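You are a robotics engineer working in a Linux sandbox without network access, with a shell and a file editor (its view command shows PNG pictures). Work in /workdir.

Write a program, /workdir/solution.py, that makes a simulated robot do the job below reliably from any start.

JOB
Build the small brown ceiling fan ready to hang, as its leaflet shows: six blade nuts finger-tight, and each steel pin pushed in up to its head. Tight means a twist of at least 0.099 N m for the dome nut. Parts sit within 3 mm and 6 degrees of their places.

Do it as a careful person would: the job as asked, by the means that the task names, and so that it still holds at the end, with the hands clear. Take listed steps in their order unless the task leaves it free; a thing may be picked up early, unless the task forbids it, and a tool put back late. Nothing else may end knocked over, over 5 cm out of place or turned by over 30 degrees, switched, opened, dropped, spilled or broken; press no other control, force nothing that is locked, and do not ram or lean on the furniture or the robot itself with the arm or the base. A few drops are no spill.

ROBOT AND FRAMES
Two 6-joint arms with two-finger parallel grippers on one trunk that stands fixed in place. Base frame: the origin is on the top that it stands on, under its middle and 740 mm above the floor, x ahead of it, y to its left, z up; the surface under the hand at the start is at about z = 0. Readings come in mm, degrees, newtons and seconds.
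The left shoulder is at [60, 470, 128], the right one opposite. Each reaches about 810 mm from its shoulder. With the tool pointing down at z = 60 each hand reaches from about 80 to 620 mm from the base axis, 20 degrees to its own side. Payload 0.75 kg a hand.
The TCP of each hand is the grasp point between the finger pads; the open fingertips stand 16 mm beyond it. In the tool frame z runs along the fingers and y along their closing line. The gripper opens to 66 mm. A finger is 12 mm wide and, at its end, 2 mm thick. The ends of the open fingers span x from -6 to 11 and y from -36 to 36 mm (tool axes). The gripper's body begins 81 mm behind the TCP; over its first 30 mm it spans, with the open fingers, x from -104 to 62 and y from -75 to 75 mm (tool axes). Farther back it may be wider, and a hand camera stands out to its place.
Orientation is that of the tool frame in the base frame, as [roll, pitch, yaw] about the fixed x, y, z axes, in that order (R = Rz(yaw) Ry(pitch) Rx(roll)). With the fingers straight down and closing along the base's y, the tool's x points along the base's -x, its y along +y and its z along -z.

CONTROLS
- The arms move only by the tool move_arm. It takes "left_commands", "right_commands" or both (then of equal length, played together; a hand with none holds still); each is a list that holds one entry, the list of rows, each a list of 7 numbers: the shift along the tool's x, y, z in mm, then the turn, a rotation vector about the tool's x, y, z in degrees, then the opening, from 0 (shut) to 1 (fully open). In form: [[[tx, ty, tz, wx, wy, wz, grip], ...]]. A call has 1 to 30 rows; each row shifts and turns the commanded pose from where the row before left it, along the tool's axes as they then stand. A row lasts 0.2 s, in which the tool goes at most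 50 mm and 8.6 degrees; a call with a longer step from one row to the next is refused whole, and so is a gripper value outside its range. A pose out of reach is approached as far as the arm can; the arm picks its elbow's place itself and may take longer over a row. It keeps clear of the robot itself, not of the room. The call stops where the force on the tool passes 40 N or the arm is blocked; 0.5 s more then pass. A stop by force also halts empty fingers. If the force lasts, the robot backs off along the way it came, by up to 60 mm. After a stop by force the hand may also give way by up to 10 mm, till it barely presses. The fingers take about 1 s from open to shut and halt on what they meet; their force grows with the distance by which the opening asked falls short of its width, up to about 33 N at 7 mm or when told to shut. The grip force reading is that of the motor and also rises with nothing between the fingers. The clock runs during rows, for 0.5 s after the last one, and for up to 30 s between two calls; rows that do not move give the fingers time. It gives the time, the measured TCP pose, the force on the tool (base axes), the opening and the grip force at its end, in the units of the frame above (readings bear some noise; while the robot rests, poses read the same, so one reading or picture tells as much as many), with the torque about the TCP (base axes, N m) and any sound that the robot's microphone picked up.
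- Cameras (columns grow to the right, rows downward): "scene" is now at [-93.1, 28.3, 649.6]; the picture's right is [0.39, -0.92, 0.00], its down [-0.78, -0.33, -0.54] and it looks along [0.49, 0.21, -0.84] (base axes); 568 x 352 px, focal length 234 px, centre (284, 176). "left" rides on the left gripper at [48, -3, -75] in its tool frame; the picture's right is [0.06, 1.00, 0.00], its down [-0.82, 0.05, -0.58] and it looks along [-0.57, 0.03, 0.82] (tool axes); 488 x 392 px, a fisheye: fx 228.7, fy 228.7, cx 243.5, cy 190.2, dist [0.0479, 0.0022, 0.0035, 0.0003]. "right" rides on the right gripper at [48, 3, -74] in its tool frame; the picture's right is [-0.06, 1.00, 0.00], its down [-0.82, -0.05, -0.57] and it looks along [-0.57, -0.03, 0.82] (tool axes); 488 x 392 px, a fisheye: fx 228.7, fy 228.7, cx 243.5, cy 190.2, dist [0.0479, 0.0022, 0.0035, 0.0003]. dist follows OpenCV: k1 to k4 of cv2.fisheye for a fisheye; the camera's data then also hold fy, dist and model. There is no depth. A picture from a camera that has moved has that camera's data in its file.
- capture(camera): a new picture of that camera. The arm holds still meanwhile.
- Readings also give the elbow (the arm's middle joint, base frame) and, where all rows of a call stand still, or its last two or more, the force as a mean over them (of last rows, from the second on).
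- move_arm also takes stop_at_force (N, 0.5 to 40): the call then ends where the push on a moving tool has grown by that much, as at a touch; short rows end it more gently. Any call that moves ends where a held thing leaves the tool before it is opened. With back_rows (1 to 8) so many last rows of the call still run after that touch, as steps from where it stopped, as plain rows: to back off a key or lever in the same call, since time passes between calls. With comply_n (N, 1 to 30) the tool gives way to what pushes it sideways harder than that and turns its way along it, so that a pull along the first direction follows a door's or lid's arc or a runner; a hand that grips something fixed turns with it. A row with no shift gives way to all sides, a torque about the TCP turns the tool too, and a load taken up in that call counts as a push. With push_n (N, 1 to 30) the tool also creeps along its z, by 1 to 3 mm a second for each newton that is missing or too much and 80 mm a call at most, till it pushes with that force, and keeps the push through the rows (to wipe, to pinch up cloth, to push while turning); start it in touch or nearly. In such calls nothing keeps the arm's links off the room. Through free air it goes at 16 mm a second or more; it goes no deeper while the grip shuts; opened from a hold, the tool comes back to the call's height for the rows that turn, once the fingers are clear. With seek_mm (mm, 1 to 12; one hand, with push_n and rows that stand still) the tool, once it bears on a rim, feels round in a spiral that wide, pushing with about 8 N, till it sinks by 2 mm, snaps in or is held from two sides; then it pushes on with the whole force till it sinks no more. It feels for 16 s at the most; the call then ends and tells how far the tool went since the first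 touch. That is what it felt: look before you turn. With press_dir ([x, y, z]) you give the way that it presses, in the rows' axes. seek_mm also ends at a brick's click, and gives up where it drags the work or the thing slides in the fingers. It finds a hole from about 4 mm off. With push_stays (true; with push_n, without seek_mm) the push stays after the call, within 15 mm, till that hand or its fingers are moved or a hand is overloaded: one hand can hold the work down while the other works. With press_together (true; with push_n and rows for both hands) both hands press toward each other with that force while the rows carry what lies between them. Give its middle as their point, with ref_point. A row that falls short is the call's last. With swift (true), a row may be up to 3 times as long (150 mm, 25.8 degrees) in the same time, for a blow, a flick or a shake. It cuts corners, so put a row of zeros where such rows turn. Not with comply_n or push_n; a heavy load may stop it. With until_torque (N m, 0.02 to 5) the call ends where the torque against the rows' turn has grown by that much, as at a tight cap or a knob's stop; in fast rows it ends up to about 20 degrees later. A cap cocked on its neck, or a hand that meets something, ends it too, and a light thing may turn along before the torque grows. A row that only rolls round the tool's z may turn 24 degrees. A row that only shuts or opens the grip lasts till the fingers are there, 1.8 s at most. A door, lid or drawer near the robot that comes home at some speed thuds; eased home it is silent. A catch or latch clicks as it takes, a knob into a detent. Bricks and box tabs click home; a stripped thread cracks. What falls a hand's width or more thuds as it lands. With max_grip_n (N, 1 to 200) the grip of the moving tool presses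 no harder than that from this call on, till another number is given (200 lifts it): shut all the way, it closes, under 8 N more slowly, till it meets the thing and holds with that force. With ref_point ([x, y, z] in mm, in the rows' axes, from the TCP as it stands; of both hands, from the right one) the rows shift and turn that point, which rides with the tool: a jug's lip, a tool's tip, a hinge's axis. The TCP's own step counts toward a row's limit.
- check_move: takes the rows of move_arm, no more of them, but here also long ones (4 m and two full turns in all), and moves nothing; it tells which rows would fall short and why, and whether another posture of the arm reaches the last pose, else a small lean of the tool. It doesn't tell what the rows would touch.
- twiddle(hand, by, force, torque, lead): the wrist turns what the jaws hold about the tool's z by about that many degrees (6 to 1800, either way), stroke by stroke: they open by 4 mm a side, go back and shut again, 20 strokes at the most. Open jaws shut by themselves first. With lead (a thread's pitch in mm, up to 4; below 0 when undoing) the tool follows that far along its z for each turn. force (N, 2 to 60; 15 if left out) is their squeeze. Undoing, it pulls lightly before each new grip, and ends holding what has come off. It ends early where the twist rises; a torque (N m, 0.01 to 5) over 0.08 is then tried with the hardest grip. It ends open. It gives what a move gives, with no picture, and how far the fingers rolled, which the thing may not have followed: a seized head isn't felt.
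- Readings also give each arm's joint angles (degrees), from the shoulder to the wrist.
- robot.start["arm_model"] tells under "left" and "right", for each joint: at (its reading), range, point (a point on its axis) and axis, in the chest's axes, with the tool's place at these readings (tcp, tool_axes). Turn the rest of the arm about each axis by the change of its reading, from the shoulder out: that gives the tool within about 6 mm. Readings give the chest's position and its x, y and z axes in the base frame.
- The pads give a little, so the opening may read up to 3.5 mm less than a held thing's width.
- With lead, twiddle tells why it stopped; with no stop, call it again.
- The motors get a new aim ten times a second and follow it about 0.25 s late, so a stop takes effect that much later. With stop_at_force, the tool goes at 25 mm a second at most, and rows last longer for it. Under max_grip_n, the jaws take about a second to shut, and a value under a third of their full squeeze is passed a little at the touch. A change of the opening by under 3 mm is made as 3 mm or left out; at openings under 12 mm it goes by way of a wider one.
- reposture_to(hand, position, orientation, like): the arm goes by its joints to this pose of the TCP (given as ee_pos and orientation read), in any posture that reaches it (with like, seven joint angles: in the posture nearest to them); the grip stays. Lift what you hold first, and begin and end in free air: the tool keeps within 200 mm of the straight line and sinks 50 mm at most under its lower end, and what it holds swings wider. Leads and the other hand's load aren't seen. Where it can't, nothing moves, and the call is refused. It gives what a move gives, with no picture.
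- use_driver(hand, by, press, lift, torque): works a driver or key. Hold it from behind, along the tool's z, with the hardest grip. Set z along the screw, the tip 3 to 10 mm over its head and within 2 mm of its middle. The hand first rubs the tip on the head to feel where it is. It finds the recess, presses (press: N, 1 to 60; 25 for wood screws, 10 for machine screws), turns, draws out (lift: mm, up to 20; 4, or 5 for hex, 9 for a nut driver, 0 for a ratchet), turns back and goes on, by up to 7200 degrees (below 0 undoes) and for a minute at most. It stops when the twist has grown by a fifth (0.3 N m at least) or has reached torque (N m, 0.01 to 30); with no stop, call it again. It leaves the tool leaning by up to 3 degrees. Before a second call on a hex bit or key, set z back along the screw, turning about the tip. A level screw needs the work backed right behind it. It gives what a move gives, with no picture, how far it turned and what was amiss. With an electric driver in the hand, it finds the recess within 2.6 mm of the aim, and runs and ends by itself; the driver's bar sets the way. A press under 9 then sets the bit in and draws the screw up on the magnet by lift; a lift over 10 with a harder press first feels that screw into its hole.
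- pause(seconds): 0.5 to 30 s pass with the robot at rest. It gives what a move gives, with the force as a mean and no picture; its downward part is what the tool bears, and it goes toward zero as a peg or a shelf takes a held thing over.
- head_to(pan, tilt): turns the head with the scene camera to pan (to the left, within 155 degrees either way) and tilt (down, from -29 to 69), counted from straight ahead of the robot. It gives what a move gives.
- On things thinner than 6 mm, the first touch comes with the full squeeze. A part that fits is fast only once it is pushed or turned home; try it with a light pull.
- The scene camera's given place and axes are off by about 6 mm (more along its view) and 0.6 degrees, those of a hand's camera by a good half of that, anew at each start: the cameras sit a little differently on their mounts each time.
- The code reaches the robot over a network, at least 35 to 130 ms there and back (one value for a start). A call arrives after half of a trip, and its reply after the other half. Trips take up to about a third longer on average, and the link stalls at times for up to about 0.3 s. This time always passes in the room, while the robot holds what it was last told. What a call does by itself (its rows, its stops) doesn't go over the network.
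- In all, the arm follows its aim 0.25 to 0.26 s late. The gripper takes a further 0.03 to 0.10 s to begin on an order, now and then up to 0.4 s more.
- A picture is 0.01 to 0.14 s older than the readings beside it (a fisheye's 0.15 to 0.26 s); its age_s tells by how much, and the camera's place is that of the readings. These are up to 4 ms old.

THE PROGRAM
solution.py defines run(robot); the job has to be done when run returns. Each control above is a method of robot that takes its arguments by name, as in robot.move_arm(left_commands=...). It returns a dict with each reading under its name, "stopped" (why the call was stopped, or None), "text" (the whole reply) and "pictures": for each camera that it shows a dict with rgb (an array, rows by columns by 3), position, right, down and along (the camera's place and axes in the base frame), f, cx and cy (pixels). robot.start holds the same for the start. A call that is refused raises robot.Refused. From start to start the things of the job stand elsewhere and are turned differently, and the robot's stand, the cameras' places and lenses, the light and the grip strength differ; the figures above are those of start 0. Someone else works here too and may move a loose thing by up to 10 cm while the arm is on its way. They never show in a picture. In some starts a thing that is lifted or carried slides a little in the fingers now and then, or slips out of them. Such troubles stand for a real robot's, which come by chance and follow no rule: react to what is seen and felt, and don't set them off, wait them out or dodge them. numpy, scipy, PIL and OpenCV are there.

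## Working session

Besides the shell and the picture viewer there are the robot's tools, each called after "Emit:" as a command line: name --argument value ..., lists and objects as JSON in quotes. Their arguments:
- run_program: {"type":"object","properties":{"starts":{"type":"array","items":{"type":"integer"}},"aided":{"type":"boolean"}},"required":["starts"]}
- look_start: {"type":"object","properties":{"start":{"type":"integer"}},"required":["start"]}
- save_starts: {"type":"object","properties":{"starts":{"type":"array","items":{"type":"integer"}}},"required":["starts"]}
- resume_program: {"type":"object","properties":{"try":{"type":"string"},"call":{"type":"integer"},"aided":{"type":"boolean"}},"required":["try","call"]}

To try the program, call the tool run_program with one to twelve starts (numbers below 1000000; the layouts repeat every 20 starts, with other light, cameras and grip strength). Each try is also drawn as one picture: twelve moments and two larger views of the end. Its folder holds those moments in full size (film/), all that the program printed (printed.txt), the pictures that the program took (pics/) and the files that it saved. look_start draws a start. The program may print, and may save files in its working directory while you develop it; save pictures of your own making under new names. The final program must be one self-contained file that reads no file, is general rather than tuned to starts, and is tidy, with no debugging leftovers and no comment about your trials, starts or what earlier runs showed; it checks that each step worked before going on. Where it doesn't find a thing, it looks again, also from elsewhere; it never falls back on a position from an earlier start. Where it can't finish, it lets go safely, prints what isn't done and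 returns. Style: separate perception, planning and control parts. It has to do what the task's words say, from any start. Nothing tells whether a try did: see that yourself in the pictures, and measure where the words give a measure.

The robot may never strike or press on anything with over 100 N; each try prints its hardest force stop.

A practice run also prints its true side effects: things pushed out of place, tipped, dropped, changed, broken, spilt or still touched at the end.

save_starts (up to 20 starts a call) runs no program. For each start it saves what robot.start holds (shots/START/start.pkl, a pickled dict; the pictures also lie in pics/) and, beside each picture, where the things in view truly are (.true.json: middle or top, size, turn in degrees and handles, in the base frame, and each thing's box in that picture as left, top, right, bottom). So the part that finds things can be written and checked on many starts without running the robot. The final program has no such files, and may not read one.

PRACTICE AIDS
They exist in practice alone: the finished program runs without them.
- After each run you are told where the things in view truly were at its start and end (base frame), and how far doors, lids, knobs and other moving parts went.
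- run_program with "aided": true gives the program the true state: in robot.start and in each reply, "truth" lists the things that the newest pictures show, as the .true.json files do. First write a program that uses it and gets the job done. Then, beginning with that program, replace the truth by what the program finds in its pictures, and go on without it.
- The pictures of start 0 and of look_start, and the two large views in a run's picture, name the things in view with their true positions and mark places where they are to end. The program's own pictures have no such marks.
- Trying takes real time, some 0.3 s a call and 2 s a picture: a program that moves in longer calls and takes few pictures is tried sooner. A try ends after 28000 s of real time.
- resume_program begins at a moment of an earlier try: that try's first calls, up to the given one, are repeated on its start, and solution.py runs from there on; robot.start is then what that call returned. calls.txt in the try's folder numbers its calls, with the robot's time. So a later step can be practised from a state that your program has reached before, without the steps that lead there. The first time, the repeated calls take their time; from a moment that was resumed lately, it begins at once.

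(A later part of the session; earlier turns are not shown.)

Emit:
run_program --starts '[68,69,70,71,72,73,74,75]'

```text
start 68: the program ran to its end; ended at 2308 s after 1319 calls; force stops 0; side effects: none; picture: runs/035_start68/film.png
truly, at the start (base frame, mm): short fan blade middle [245.0, -1.0, 8.0], turned 3.0 degrees; short fan blade middle [367.0, -111.0, 8.0], turned -1.0 degrees; short fan blade middle [325.0, -243.0, 8.0], turned -18.0 degrees; down rod middle [385.0, 490.0, 105.0], turned -90.0 degrees; steel pin middle [440.0, 410.0, 15.0], turned -177.0 degrees; bell canopy middle [208.0, 316.0, 33.0], turned -87.0 degrees; trim ring middle [321.0, 277.0, 6.0], turned -68.0 degrees; cup canopy middle [253.0, 448.0, 27.0], turned -91.0 degrees; shackle middle [370.0, 405.0, 31.0], turned -110.0 degrees; steel pin middle [480.0, 410.0, 15.0], turned -3.0 degrees; rubber reel middle [430.0, 335.0, 23.0], turned 0.0 degrees; steel pin middle [520.0, 410.0, 15.0], turned -177.0 degrees; dome nut middle [460.0, 261.0, 8.0], turned -115.0 degrees; dome nut middle [444.0, 162.0, 8.0], turned -83.0 degrees; dome nut middle [425.0, 211.0, 8.0], turned -68.0 degrees; dome nut middle [419.0, 82.0, 8.0], turned -55.0 degrees
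truly, at the end (base frame, mm): short fan blade middle [161.0, 147.0, 79.0], turned -179.0 degrees; short fan blade middle [432.0, -2.0, 81.0], turned -59.0 degrees; short fan blade middle [425.0, 307.0, 80.0], turned 61.0 degrees; down rod middle [339.0, 150.0, 205.0], turned -90.0 degrees; bell canopy middle [339.0, 151.0, 131.0], turned -24.0 degrees; trim ring middle [339.0, 150.0, 170.0], turned -83.0 degrees; cup canopy middle [339.0, 150.0, 203.0], turned -88.0 degrees; shackle middle [339.0, 151.0, 303.0], turned -89.0 degrees; steel pin middle [339.0, 151.0, 286.0], turned -179.0 degrees; rubber reel middle [339.0, 150.0, 321.0], turned 2.0 degrees; steel pin middle [339.0, 151.0, 321.0], turned 1.0 degrees; dome nut middle [270.0, 171.0, 86.0], turned 110.0 degrees; dome nut middle [353.0, 221.0, 87.0], turned 126.0 degrees; dome nut middle [392.0, 200.0, 87.0], turned -171.0 degrees; dome nut middle [394.0, 104.0, 87.0], turned -54.0 degrees; dome nut middle [272.0, 127.0, 86.0], turned -69.0 degrees

start 69: the program ran to its end; ended at 2151 s after 1213 calls; force stops 0; side effects: none; picture: runs/035_start69/film.png
truly, at the start (base frame, mm): short fan blade middle [274.0, -12.0, 8.0], turned 1.0 degrees; short fan blade middle [370.0, -112.0, 8.0], turned 0.0 degrees; short fan blade middle [313.0, -257.0, 8.0], turned -8.0 degrees; down rod middle [385.0, 490.0, 105.0], turned -90.0 degrees; steel pin middle [440.0, 410.0, 15.0], turned -177.0 degrees; bell canopy middle [287.0, 318.0, 33.0], turned -81.0 degrees; trim ring middle [387.0, 241.0, 6.0], turned -96.0 degrees; cup canopy middle [286.0, 470.0, 27.0], turned -101.0 degrees; shackle middle [455.0, 292.0, 31.0], turned -85.0 degrees; steel pin middle [480.0, 410.0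, 15.0], turned -3.0 degrees; rubber reel middle [430.0, 335.0, 23.0], turned 0.0 degrees; steel pin middle [520.0, 410.0, 15.0], turned -177.0 degrees; dome nut middle [530.0, 334.0, 8.0], turned -108.0 degrees; dome nut middle [448.0, 216.0, 8.0], turned -82.0 degrees; dome nut middle [496.0, 209.0, 8.0], turned -86.0 degrees; dome nut middle [450.0, 138.0, 8.0], turned -122.0 degrees
truly, at the end (base frame, mm): short fan blade middle [155.0, 156.0, 80.0], turned 178.0 degrees; short fan blade middle [418.0, -5.0, 80.0], turned -62.0 degrees; short fan blade middle [426.0, 304.0, 80.0], turned 58.0 degrees; down rod middle [333.0, 152.0, 205.0], turned -90.0 degrees; bell canopy middle [333.0, 152.0, 131.0], turned -112.0 degrees; trim ring middle [333.0, 151.0, 170.0], turned -155.0 degrees; cup canopy middle [333.0, 151.0, 203.0], turned 175.0 degrees; shackle middle [333.0, 152.0, 303.0], turned -93.0 degrees; steel pin middle [333.0, 152.0, 285.0], turned -2.0 degrees; rubber reel middle [333.0, 151.0, 321.0], turned -3.0 degrees; steel pin middle [333.0, 152.0, 320.0], turned -3.0 degrees; dome nut middle [265.0, 176.0, 86.0], turned -134.0 degrees; dome nut middle [346.0, 81.0, 86.0], turned 168.0 degrees; dome nut middle [387.0, 199.0, 86.0], turned -52.0 degrees; dome nut middle [349.0, 222.0, 86.0], turned 119.0 degrees; dome nut middle [264.0, 131.0, 86.0], turned -133.0 degrees

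start 70: the program ran to its end; ended at 2062 s after 1147 calls; force stops 0; side effects: none; picture: runs/035_start70/film.png
truly, at the start (base frame, mm): short fan blade middle [370.0, -5.0, 8.0], turned 0.0 degrees; short fan blade middle [370.0, -112.0, 8.0], turned 0.0 degrees; short fan blade middle [357.0, -261.0, 8.0], turned 18.0 degrees; down rod middle [385.0, 490.0, 105.0], turned -90.0 degrees; steel pin middle [440.0, 410.0, 15.0], turned -177.0 degrees; bell canopy middle [242.0, 326.0, 33.0], turned -81.0 degrees; trim ring middle [362.0, 336.0, 6.0], turned -70.0 degrees; cup canopy middle [242.0, 469.0, 27.0], turned -97.0 degrees; shackle middle [373.0, 409.0, 31.0], turned -81.0 degrees; steel pin middle [480.0, 410.0, 15.0], turned -3.0 degrees; rubber reel middle [430.0, 335.0, 23.0], turned 0.0 degrees; steel pin middle [520.0, 410.0, 15.0], turned -177.0 degrees; dome nut middle [424.0, 161.0, 8.0], turned -80.0 degrees; dome nut middle [451.0, 234.0, 8.0], turned -91.0 degrees; dome nut middle [503.0, 162.0, 8.0], turned -73.0 degrees; dome nut middle [469.0, 97.0, 8.0], turned -97.0 degrees
truly, at the end (base frame, mm): short fan blade middle [155.0, 161.0, 80.0], turned 176.0 degrees; short fan blade middle [414.0, -8.0, 80.0], turned -64.0 degrees; short fan blade middle [431.0, 300.0, 80.0], turned 56.0 degrees; down rod middle [333.0, 150.0, 205.0], turned -94.0 degrees; bell canopy middle [333.0, 150.0, 131.0], turned -38.0 degrees; trim ring middle [333.0, 151.0, 170.0], turned -104.0 degrees; cup canopy middle [333.0, 150.0, 203.0], turned 157.0 degrees; shackle middle [333.0, 151.0, 303.0], turned -94.0 degrees; steel pin middle [333.0, 151.0, 285.0], turned -2.0 degrees; rubber reel middle [333.0, 150.0, 321.0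], turned -3.0 degrees; steel pin middle [333.0, 151.0, 320.0], turned -3.0 degrees; dome nut middle [384.0, 100.0, 86.0], turned -176.0 degrees; dome nut middle [389.0, 196.0, 86.0], turned -118.0 degrees; dome nut middle [266.0, 176.0, 86.0], turned 104.0 degrees; dome nut middle [352.0, 220.0, 86.0], turned 129.0 degrees; dome nut middle [264.0, 132.0, 86.0], turned 158.0 degrees

start 71: the program ran to its end; ended at 2200 s after 1297 calls; force stops 0; side effects: none; picture: runs/035_start71/film.png
truly, at the start (base frame, mm): short fan blade middle [351.0, -5.0, 8.0], turned 4.0 degrees; short fan blade middle [370.0, -112.0, 8.0], turned 0.0 degrees; short fan blade middle [290.0, -264.0, 8.0], turned -20.0 degrees; down rod middle [385.0, 490.0, 105.0], turned -90.0 degrees; steel pin middle [440.0, 410.0, 15.0], turned -177.0 degrees; bell canopy middle [280.0, 323.0, 33.0], turned -88.0 degrees; trim ring middle [289.0, 234.0, 6.0], turned -110.0 degrees; cup canopy middle [273.0, 453.0, 27.0], turned -66.0 degrees; shackle middle [368.0, 424.0, 31.0], turned -114.0 degrees; steel pin middle [480.0, 410.0, 15.0], turned -3.0 degrees; rubber reel middle [430.0, 335.0, 23.0], turned 0.0 degrees; steel pin middle [520.0, 410.0, 15.0], turned -177.0 degrees; dome nut middle [438.0, 202.0, 8.0], turned -117.0 degrees; dome nut middle [500.0, 256.0, 8.0], turned -53.0 degrees; dome nut middle [409.0, 246.0, 8.0], turned -115.0 degrees; dome nut middle [436.0, 158.0, 8.0], turned -75.0 degrees
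truly, at the end (base frame, mm): short fan blade middle [155.0, 160.0, 80.0], turned 177.0 degrees; short fan blade middle [414.0, -8.0, 80.0], turned -63.0 degrees; short fan blade middle [431.0, 300.0, 80.0], turned 56.0 degrees; down rod middle [333.0, 151.0, 205.0], turned -92.0 degrees; bell canopy middle [334.0, 150.0, 131.0], turned -51.0 degrees; trim ring middle [334.0, 150.0, 170.0], turned -112.0 degrees; cup canopy middle [333.0, 151.0, 203.0], turned -66.0 degrees; shackle middle [333.0, 151.0, 303.0], turned -94.0 degrees; steel pin middle [334.0, 152.0, 285.0], turned -2.0 degrees; rubber reel middle [333.0, 151.0, 321.0], turned 176.0 degrees; steel pin middle [333.0, 151.0, 320.0], turned -3.0 degrees; dome nut middle [385.0, 100.0, 86.0], turned -63.0 degrees; dome nut middle [266.0, 177.0, 86.0], turned 166.0 degrees; dome nut middle [345.0, 80.0, 86.0], turned 109.0 degrees; dome nut middle [389.0, 197.0, 86.0], turned -116.0 degrees; dome nut middle [264.0, 132.0, 86.0], turned -13.0 degrees

start 72: the program ran to its end; ended at 2236 s after 1335 calls; force stops 0; side effects: none; picture: runs/035_start72/film.png
truly, at the start (base frame, mm): short fan blade middle [392.0, -12.0, 8.0], turned 0.0 degrees; short fan blade middle [377.0, -112.0, 8.0], turned -1.0 degrees; short fan blade middle [331.0, -245.0, 8.0], turned -14.0 degrees; down rod middle [385.0, 490.0, 105.0], turned -90.0 degrees; steel pin middle [440.0, 410.0, 15.0], turned -177.0 degrees; bell canopy middle [232.0, 315.0, 33.0], turned -110.0 degrees; trim ring middle [349.0, 315.0, 6.0], turned -88.0 degrees; cup canopy middle [256.0, 454.0, 27.0], turned -95.0 degrees; shackle middle [379.0, 382.0, 31.0], turned -82.0 degrees; steel pin middle [480.0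, 410.0, 15.0], turned -3.0 degrees; rubber reel middle [430.0, 335.0, 23.0], turned 0.0 degrees; steel pin middle [520.0, 410.0, 15.0], turned -177.0 degrees; dome nut middle [427.0, 195.0, 8.0], turned -67.0 degrees; dome nut middle [420.0, 149.0, 8.0], turned -114.0 degrees; dome nut middle [459.0, 94.0, 8.0], turned -125.0 degrees; dome nut middle [385.0, 245.0, 8.0], turned -57.0 degrees
truly, at the end (base frame, mm): short fan blade middle [155.0, 131.0, 80.0], turned -175.0 degrees; short fan blade middle [436.0, 4.0, 80.0], turned -55.0 degrees; short fan blade middle [406.0, 312.0, 80.0], turned 65.0 degrees; down rod middle [333.0, 149.0, 205.0], turned -84.0 degrees; bell canopy middle [333.0, 149.0, 131.0], turned -72.0 degrees; trim ring middle [333.0, 149.0, 170.0], turned -97.0 degrees; cup canopy middle [333.0, 149.0, 203.0], turned 170.0 degrees; shackle middle [333.0, 149.0, 303.0], turned -84.0 degrees; steel pin middle [333.0, 149.0, 285.0], turned -172.0 degrees; rubber reel middle [333.0, 148.0, 321.0], turned -174.0 degrees; steel pin middle [332.0, 149.0, 320.0], turned 6.0 degrees; dome nut middle [391.0, 107.0, 86.0], turned -3.0 degrees; dome nut middle [381.0, 203.0, 86.0], turned 124.0 degrees; dome nut middle [267.0, 120.0, 86.0], turned -3.0 degrees; dome nut middle [355.0, 81.0, 86.0], turned 114.0 degrees; dome nut middle [262.0, 164.0, 86.0], turned -129.0 degrees

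start 73: the program ran to its end; ended at 2408 s after 1387 calls; force stops 0; side effects: none; picture: runs/035_start73/film.png
truly, at the start (base frame, mm): short fan blade middle [358.0, -14.0, 8.0], turned 1.0 degrees; short fan blade middle [382.0, -116.0, 8.0], turned -1.0 degrees; short fan blade middle [331.0, -260.0, 8.0], turned -13.0 degrees; down rod middle [385.0, 490.0, 105.0], turned -90.0 degrees; steel pin middle [440.0, 410.0, 15.0], turned -177.0 degrees; bell canopy middle [237.0, 330.0, 33.0], turned -93.0 degrees; trim ring middle [398.0, 281.0, 6.0], turned -85.0 degrees; cup canopy middle [237.0, 447.0, 27.0], turned -91.0 degrees; shackle middle [360.0, 375.0, 31.0], turned -81.0 degrees; steel pin middle [480.0, 410.0, 15.0], turned -3.0 degrees; rubber reel middle [430.0, 335.0, 23.0], turned 0.0 degrees; steel pin middle [520.0, 410.0, 15.0], turned -177.0 degrees; dome nut middle [503.0, 344.0, 8.0], turned -113.0 degrees; dome nut middle [377.0, 236.0, 8.0], turned -96.0 degrees; dome nut middle [472.0, 300.0, 8.0], turned -109.0 degrees; dome nut middle [456.0, 98.0, 8.0], turned -112.0 degrees
truly, at the end (base frame, mm): short fan blade middle [154.0, 146.0, 80.0], turned -180.0 degrees; short fan blade middle [423.0, -5.0, 80.0], turned -60.0 degrees; short fan blade middle [420.0, 304.0, 80.0], turned 60.0 degrees; down rod middle [332.0, 148.0, 205.0], turned -89.0 degrees; bell canopy middle [332.0, 148.0, 131.0], turned -44.0 degrees; trim ring middle [332.0, 148.0, 170.0], turned -170.0 degrees; cup canopy middle [332.0, 148.0, 203.0], turned 171.0 degrees; shackle middle [333.0, 148.0, 303.0], turned -90.0 degrees; steel pin middle [333.0, 149.0, 285.0], turned 2.0 degrees; rubber reel middle [332.0, 148.0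, 321.0], turned 179.0 degrees; steel pin middle [332.0, 148.0, 320.0], turned 1.0 degrees; dome nut middle [264.0, 125.0, 86.0], turned 112.0 degrees; dome nut middle [385.0, 198.0, 86.0], turned 121.0 degrees; dome nut middle [264.0, 169.0, 86.0], turned -11.0 degrees; dome nut middle [387.0, 101.0, 86.0], turned -12.0 degrees; dome nut middle [346.0, 219.0, 86.0], turned -179.0 degrees

start 74: the program ran to its end; ended at 1649 s after 945 calls; force stops 0; side effects: sf blade is still touched; sf blade does not stay where it was left; picture: runs/035_start74/film.png
truly, at the start (base frame, mm): short fan blade middle [365.0, -9.0, 8.0], turned 3.0 degrees; short fan blade middle [370.0, -112.0, 8.0], turned 0.0 degrees; short fan blade middle [396.0, -246.0, 8.0], turned 13.0 degrees; down rod middle [385.0, 490.0, 105.0], turned -90.0 degrees; steel pin middle [440.0, 410.0, 15.0], turned -177.0 degrees; bell canopy middle [236.0, 301.0, 33.0], turned -93.0 degrees; trim ring middle [322.0, 318.0, 6.0], turned -100.0 degrees; cup canopy middle [227.0, 438.0, 27.0], turned -79.0 degrees; shackle middle [361.0, 417.0, 31.0], turned -127.0 degrees; steel pin middle [480.0, 410.0, 15.0], turned -3.0 degrees; rubber reel middle [430.0, 335.0, 23.0], turned 0.0 degrees; steel pin middle [520.0, 410.0, 15.0], turned -177.0 degrees; dome nut middle [422.0, 244.0, 8.0], turned -86.0 degrees; dome nut middle [488.0, 276.0, 8.0], turned -120.0 degrees; dome nut middle [423.0, 91.0, 8.0], turned -113.0 degrees; dome nut middle [418.0, 174.0, 8.0], turned -122.0 degrees
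truly, at the end (base frame, mm): short fan blade middle [155.0, 152.0, 80.0], turned 179.0 degrees; short fan blade middle [449.0, -17.0, 44.0], turned -60.0 degrees; short fan blade middle [242.0, -74.0, 41.0], turned 0.0 degrees; down rod middle [385.0, 490.0, 105.0], turned -90.0 degrees; bell canopy middle [236.0, 301.0, 33.0], turned -93.0 degrees; trim ring middle [322.0, 318.0, 6.0], turned -100.0 degrees; cup canopy middle [227.0, 438.0, 27.0], turned -79.0 degrees; shackle middle [361.0, 417.0, 31.0], turned -127.0 degrees; rubber reel middle [430.0, 335.0, 23.0], turned 0.0 degrees; steel pin middle [520.0, 410.0, 15.0], turned -177.0 degrees; dome nut middle [223.0, 63.0, 8.0], turned 61.0 degrees; dome nut middle [265.0, 172.0, 86.0], turned 106.0 degrees; dome nut middle [423.0, 91.0, 8.0], turned -113.0 degrees; dome nut middle [265.0, 128.0, 86.0], turned 169.0 degrees; studded fan motor middle [333.0, 150.0, 84.0], turned -90.0 degrees; red lead middle [295.0, -522.0, 3.0]
   self.fix_blade(joint, nuts)
    ~~~~~~~~~~~~~~^^^^^^^^^^^^^
  File "solution.py", line 2855, in fix_blade
    self.persist(self.mount, joint)
    ~~~~~~~~~~~~^^^^^^^^^^^^^^^^^^^
  File "solution.py", line 2355, in persist
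    raise Trouble(str(trouble))
<run_path>.Trouble: a pose is out of reach

start 75: the program ran to its end; ended at 2792 s after 1444 calls; force stops 0; side effects: none; picture: runs/035_start75/film.png
truly, at the start (base frame, mm): short fan blade middle [345.0, -2.0, 8.0], turned -4.0 degrees; short fan blade middle [381.0, -111.0, 8.0], turned 1.0 degrees; short fan blade middle [402.0, -218.0, 8.0], turned 4.0 degrees; down rod middle [385.0, 490.0, 105.0], turned -90.0 degrees; steel pin middle [440.0, 410.0, 15.0], turned -177.0 degrees; bell canopy middle [161.0, 224.0, 33.0], turned -105.0 degrees; trim ring middle [339.0, 275.0, 6.0], turned -113.0 degrees; cup canopy middle [270.0, 380.0, 27.0], turned -96.0 degrees; shackle middle [442.0, 282.0, 31.0], turned -89.0 degrees; steel pin middle [480.0, 410.0, 15.0], turned -3.0 degrees; rubber reel middle [430.0, 335.0, 23.0], turned 0.0 degrees; steel pin middle [520.0, 410.0, 15.0], turned -177.0 degrees; dome nut middle [373.0, 394.0, 8.0], turned -108.0 degrees; dome nut middle [495.0, 306.0, 8.0], turned -94.0 degrees; dome nut middle [443.0, 136.0, 8.0], turned -63.0 degrees; dome nut middle [491.0, 178.0, 8.0], turned -78.0 degrees
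truly, at the end (base frame, mm): short fan blade middle [156.0, 153.0, 80.0], turned 179.0 degrees; short fan blade middle [423.0, -4.0, 80.0], turned -61.0 degrees; short fan blade middle [425.0, 304.0, 80.0], turned 59.0 degrees; down rod middle [334.0, 151.0, 205.0], turned -92.0 degrees; steel pin middle [335.0, 151.0, 124.0], turned 1.0 degrees; bell canopy middle [234.0, 201.0, 33.0], turned 41.0 degrees; trim ring middle [339.0, 275.0, 6.0], turned -113.0 degrees; cup canopy middle [270.0, 380.0, 27.0], turned -96.0 degrees; shackle middle [362.0, 409.0, 31.0], turned -90.0 degrees; steel pin middle [480.0, 410.0, 15.0], turned -3.0 degrees; rubber reel middle [273.0, 282.0, 15.0], turned 89.0 degrees; steel pin middle [520.0, 410.0, 15.0], turned -177.0 degrees; dome nut middle [266.0, 129.0, 86.0], turned -78.0 degrees; dome nut middle [266.0, 173.0, 86.0], turned 165.0 degrees; dome nut middle [350.0, 221.0, 86.0], turned -173.0 degrees; dome nut middle [388.0, 199.0, 86.0], turned -178.0 degrees
", line 3107, in experiment
    job.build()
    ~~~~~~~~~^^
  File "solution.py", line 2877, in build
    self.persist(self.mount, joint)
    ~~~~~~~~~~~~^^^^^^^^^^^^^^^^^^^
  File "solution.py", line 2355, in persist
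    raise Trouble(str(trouble))
<run_path>.Trouble: no bell canopy is to be found
```

```bash
cd /workdir; ls; ls runs | tail -12; wc -l src/*.py; cat runs/035_start74/log.txt | tail -150 | cut -c1-220
```

```text
dbg_048.jpg
dbg_078.jpg
dbg_204.jpg
dbg_333.jpg
dev
pics
runs
shots
solution.py
src
start0
tools
view
034_start64
034_start65
034_start66
034_start67
035_start68
035_start69
035_start70
035_start71
035_start72
035_start73
035_start74
035_start75
   229 src/a_geometry.py
   180 src/b_parts.py
   315 src/c_vision.py
   189 src/d_chain.py
   198 src/e_scene.py
   177 src/f_planning.py
   276 src/g_grasps.py
   212 src/h_control.py
   191 src/i_survey.py
   351 src/j_handling.py
   579 src/k_job.py
  2897 total
> advance left  [0. 0. 1.] 30.00  @865
< advance 29.08
   @866  tool [390.27  41.08 112.89] width 21.2 gripF 32.8 F [-0.1, -0.4, -4.3] Tq [-0.06, -0.04, 0.02] bias [-0.38  0.02 -0.46  0.17  0.24 -0.31]
> align left blade#3 motor(332,146,69)   @866
   #869 see_held s0.79 n381 c0.12  moved(tool axes) [ 0.08  0.04 -0.03 -0.06  0.17 -0.02]
   #869 see_held+far s0.80 n381 c0.11  moved(tool axes) [ 0.08  0.06 -0.04 -0.11  0.16 -0.03]
   #869 see_fan s0.90 n61 c0.85  moved(tool axes) [-0.16  0.28  0.44 -0.08  0.01 -0.14]
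   settle 1 calls -> 0.34
> advance left  [0. 0. 1.] 10.50  @872
< advance 11.38
   @873  tool [389.83  41.43  99.79] width 21.2 gripF 32.6 F [-1.0, -0.9, 1.8] Tq [0.17, 0.07, 0.0] bias [-0.46  0.08 -0.82  0.21  0.39 -0.42]
   #874 see_held s0.84 n383 c0.21  moved(tool axes) [-0.02  0.02  0.08  0.05 -0.01 -0.03]
> advance left  [0. 0. 1.] -2.50  @874
< advance 4.97
   @875  tool [390.52  41.07  93.8 ] width 21.2 gripF 32.8 F [-2.1, 3.3, 11.1] Tq [0.37, 0.14, 0.11] bias [-0.46  0.08 -0.82  0.21  0.39 -0.42]
   #876 see_held s0.69 n378 c0.17  moved(tool axes) [ 0.06 -0.03 -0.58  0.06  3.81 -0.08]
   #876 see_held+far s0.81 n380 c0.16  moved(tool axes) [ 0.39 -0.06  0.2  -0.02  4.93 -0.03]
> advance left  [0. 0. 1.] 30.00  @877
< advance 29.95
   @878  tool [390.16  40.9  114.33] width 21.2 gripF 33.1 F [0.7, 0.2, -4.8] Tq [-0.01, -0.09, -0.03] bias [-0.46  0.08 -0.82  0.21  0.39 -0.42]
> align left blade#3 motor(332,146,69)   @878
   #881 see_held s0.77 n378 c0.18  moved(tool axes) [ 0.25  0.02  0.22  0.07  0.51 -0.  ]
   #881 see_held+far s0.77 n378 c0.18  moved(tool axes) [ 0.26  0.03  0.23  0.12  0.51 -0.02]
   #881 see_fan s0.89 n52 c0.85  moved(tool axes) [ 0.05 -0.   -0.06  0.04 -0.04  0.07]
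   settle 1 calls -> 0.37
> advance left  [0. 0. 1.] 10.50  @884
< advance 13.74
   @885  tool [391.64  40.44 102.52] width 21.2 gripF 33.8 F [0.6, -0.6, 3.9] Tq [0.22, 0.29, 0.01] bias [-0.47  0.11 -0.72  0.27  0.4  -0.4 ]
   #886 see_held s0.79 n383 c0.20  moved(tool axes) [0.05 0.03 0.08 0.07 2.74 0.  ]
   #886 see_held+far s0.79 n383 c0.20  moved(tool axes) [ 0.06  0.05  0.1   0.18  2.77 -0.03]
> advance left  [0. 0. 1.] 30.00  @887
< advance 28.55
   @888  tool [390.94  39.58 114.87] width 21.2 gripF 33.2 F [0.9, -0.8, -4.9] Tq [-0.04, -0.11, -0.02] bias [-0.47  0.11 -0.72  0.27  0.4  -0.4 ]
> align left blade#3 motor(332,146,69)   @888
   #891 see_held s0.78 n384 c0.23  moved(tool axes) [ 0.14 -0.01  0.3   0.1   0.64 -0.02]
   #891 see_held+far s0.78 n384 c0.23  moved(tool axes) [ 0.14 -0.01  0.34  0.2   0.65 -0.05]
   #891 see_fan s0.96 n34 c0.81  moved(tool axes) [-0.14 -0.19  0.22  0.06 -0.03  0.07]
   settle 3 calls -> 0.81
> advance left  [0. 0. 1.] 10.50  @896
< advance 12.78
   @897  tool [386.66  41.96 101.3 ] width 21.2 gripF 33.0 F [1.3, -2.3, 4.0] Tq [0.27, 0.19, -0.01] bias [-0.55  0.06 -0.55  0.47  0.36 -0.74]
   #898 see_held s0.77 n398 c0.21  moved(tool axes) [-0.07 -0.01  0.11  0.27  3.92  0.36]
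   #898 see_held+far s0.78 n392 c0.21  moved(tool axes) [-0.07 -0.07  0.09  0.61  3.91  0.39]
> advance left  [0. 0. 1.] 30.00  @899
< advance 28.82
   @900  tool [386.68  41.97 113.19] width 21.2 gripF 32.9 F [1.3, 0.0, -5.2] Tq [-0.09, -0.07, -0.04] bias [-0.55  0.06 -0.55  0.47  0.36 -0.74]
> align left blade#3 motor(332,146,69)   @900
   #903 see_held s0.77 n400 c0.22  moved(tool axes) [ 0.16  0.    0.29  0.13  0.61 -0.07]
   #903 see_held+far s0.76 n400 c0.19  moved(tool axes) [ 0.17 -0.    0.37  0.22  0.62 -0.12]
   #903 see_fan s0.89 n19 c0.94  moved(tool axes) [-0.09  0.12  0.06 -0.02  0.01 -0.02]
   settle 3 calls -> 0.32
> advance left  [0. 0. 1.] 10.50  @908
< advance 10.74
   @909  tool [392.8   43.05  99.38] width 21.2 gripF 33.1 F [0.9, -0.3, 3.3] Tq [0.23, 0.26, -0.02] bias [-0.53  0.01 -0.42  0.44  0.23 -0.64]
   #910 see_held s0.15 n397 c0.00  moved(tool axes) [ 0.26  0.02  0.42 -0.01  0.37  0.03]
   #910 see_held+far s0.82 n472 c0.24  moved(tool axes) [ 0.03  0.01 -0.09  0.15  5.75  0.16]
> advance left  [0. 0. 1.] 30.00  @911
< advance 27.22
   @912  tool [391.95  43.56 109.99] width 21.2 gripF 33.0 F [-0.7, 0.7, -4.3] Tq [-0.05, -0.1, 0.05] bias [-0.53  0.01 -0.42  0.44  0.23 -0.64]
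> align left blade#3 motor(332,146,69)   @912
   #915 see_held s0.85 n474 c0.28  moved(tool axes) [ 0.23 -0.04  0.63  0.03  0.92  0.02]
   #915 see_fan s0.00 n0 c0.00  moved(tool axes) [ 0.  0.  0.  0. -0. -0.]
   #915 see_fan+far s0.00 n0 c0.00  moved(tool axes) [ 0.  0.  0.  0. -0. -0.]
   settle 3 calls -> 0.41
> advance left  [0. 0. 1.] 10.50  @920
< advance 12.79
   @921  tool [387.88  42.39 100.78] width 21.2 gripF 32.9 F [0.1, -0.6, 3.9] Tq [0.27, 0.21, -0.05] bias [-0.48 -0.11 -0.51  0.45  0.59 -0.83]
   #922 see_held s0.09 n457 c-0.00  moved(tool axes) [ 0.48 -0.01  0.49 -0.02 -1.61 -0.06]
   #922 see_held+far s0.83 n530 c0.43  moved(tool axes) [ 0.29 -0.15  0.25  0.1   3.97  0.23]
> advance left  [0. 0. 1.] 30.00  @923
< advance 28.14
   @924  tool [386.56  42.75 112.31] width 21.2 gripF 32.5 F [0.3, -0.5, -3.8] Tq [-0.06, -0.04, 0.02] bias [-0.48 -0.11 -0.51  0.45  0.59 -0.83]
> align left blade#3 motor(332,146,69)   @924
   #927 see_held s0.84 n533 c0.33  moved(tool axes) [-0.16  0.11 -0.51 -0.15  0.11 -0.09]
   #927 see_fan s0.00 n0 c0.00  moved(tool axes) [-0.  0.  0. -0. -0. -0.]
   #927 see_fan+far s0.00 n0 c0.00  moved(tool axes) [-0.  0.  0. -0. -0. -0.]
   settle 2 calls -> 0.58
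> advance left  [0. 0. 1.] 10.50  @931
< advance 12.09
   @932  tool [387.83  48.26  99.35] width 21.2 gripF 32.9 F [1.5, -0.5, 4.5] Tq [0.23, 0.26, -0.06] bias [-0.51 -0.33 -0.07  1.5   0.45 -1.5 ]
   #933 see_held s0.09 n533 c0.01  moved(tool axes) [ 1.28  0.02  0.34 -0.02  1.4  -0.11]
   #933 see_held+far s0.88 n533 c0.49  moved(tool axes) [0.51 0.03 0.65 0.08 5.94 0.04]
> advance left  [0. 0. 1.] 30.00  @934
< advance 26.93
   @935  tool [385.33  49.91 108.78] width 21.2 gripF 33.0 F [0.8, -1.6, -4.8] Tq [-0.06, -0.06, 0.04] bias [-0.51 -0.33 -0.07  1.5   0.45 -1.5 ]
> align left blade#3 motor(332,146,69)   @935
trouble: the blade has slid in the fingers
> withdraw left  @935
> mount blade#3  @938
> put left lean0/h0  @938
   #940 see_held s0.06 n535 c-0.01  moved(tool axes) [ 0.22  0.01  0.33 -0.02  0.92 -0.01]
   #940 see_held+far s0.84 n381 c0.66  moved(tool axes) [ -1.25  -0.2   -2.97  -1.96 -30.33   0.03]
trouble: a pose is out of reach
> withdraw left  @940
> mount blade#3  @943
> put left lean0/h0  @943
   #945 see_held s0.07 n536 c-0.01  moved(tool axes) [-0.38 -0.   -0.4   0.01 -1.64  0.02]
   #945 see_held+far s0.09 n578 c0.02  moved(tool axes) [ 4.13 -0.06  8.33 -0.08  8.66  0.85]
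trouble: a pose is out of reach
Traceback (most recent call last):
  File "solution.py", line 2351, in persist
    return step(*arguments)
  File "solution.py", line 3072, in f
    r = f0(self, *a, **k)
  File "solution.py", line 2712, in mount
    self.bring(joint)
    ~~~~~~~~~~^^^^^^^
  File "solution.py", line 2615, in bring
    seat = self.fetch(joint, host)
  File "solution.py", line 2532, in fetch
    self.empty_hands()
    ~~~~~~~~~~~~~~~~^^
  File "solution.py", line 2502, in empty_hands
    self.put_down(arm)
    ~~~~~~~~~~~~~^^^^^
  File "solution.py", line 2496, in put_down
    return self.put(arm, stance)
           ~~~~~~~~^^^^^^^^^^^^^
  File "solution.py", line 3072, in f
    r = f0(self, *a, **k)
  File "solution.py", line 2132, in put
    arm.line(moved(goal, 0.3 * stance.way) @ inv(arm.hold.T), 8, rest=0)
    ~~~~~~~~^^^^^^^^^^^^^^^^^^^^^^^^^^^^^^^^^^^^^^^^^^^^^^^^^^^^^^^^^^^^
  File "solution.py", line 1711, in line
    return self.follow(self.postures(goal, step), **options)
                       ~~~~~~~~~~~~~^^^^^^^^^^^^
  File "solution.py", line 1706, in postures
    raise Trouble("a pose is out of reach")
<run_path>.Trouble: a pose is out of reach

During handling of the above exception, another exception occurred:

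Traceback (most recent call last):
  File "solution.py", line 3047, in run
    experiment(R, job)
    ~~~~~~~~~~^^^^^^^^
  File "solution.py", line 3107, in experiment
    job.build()
    ~~~~~~~~~^^
  File "solution.py", line 2875, in build
    self.fix_blade(joint, nuts)
    ~~~~~~~~~~~~~~^^^^^^^^^^^^^
  File "solution.py", line 2855, in fix_blade
    self.persist(self.mount, joint)
    ~~~~~~~~~~~~^^^^^^^^^^^^^^^^^^^
  File "solution.py", line 2355, in persist
    raise Trouble(str(trouble))
<run_path>.Trouble: a pose is out of reach

maxrss 343 calls 945 t 1648.3 cpu 135 {'reposture_to': 6, 'move_arm': 1619, 'capture': 302}
```

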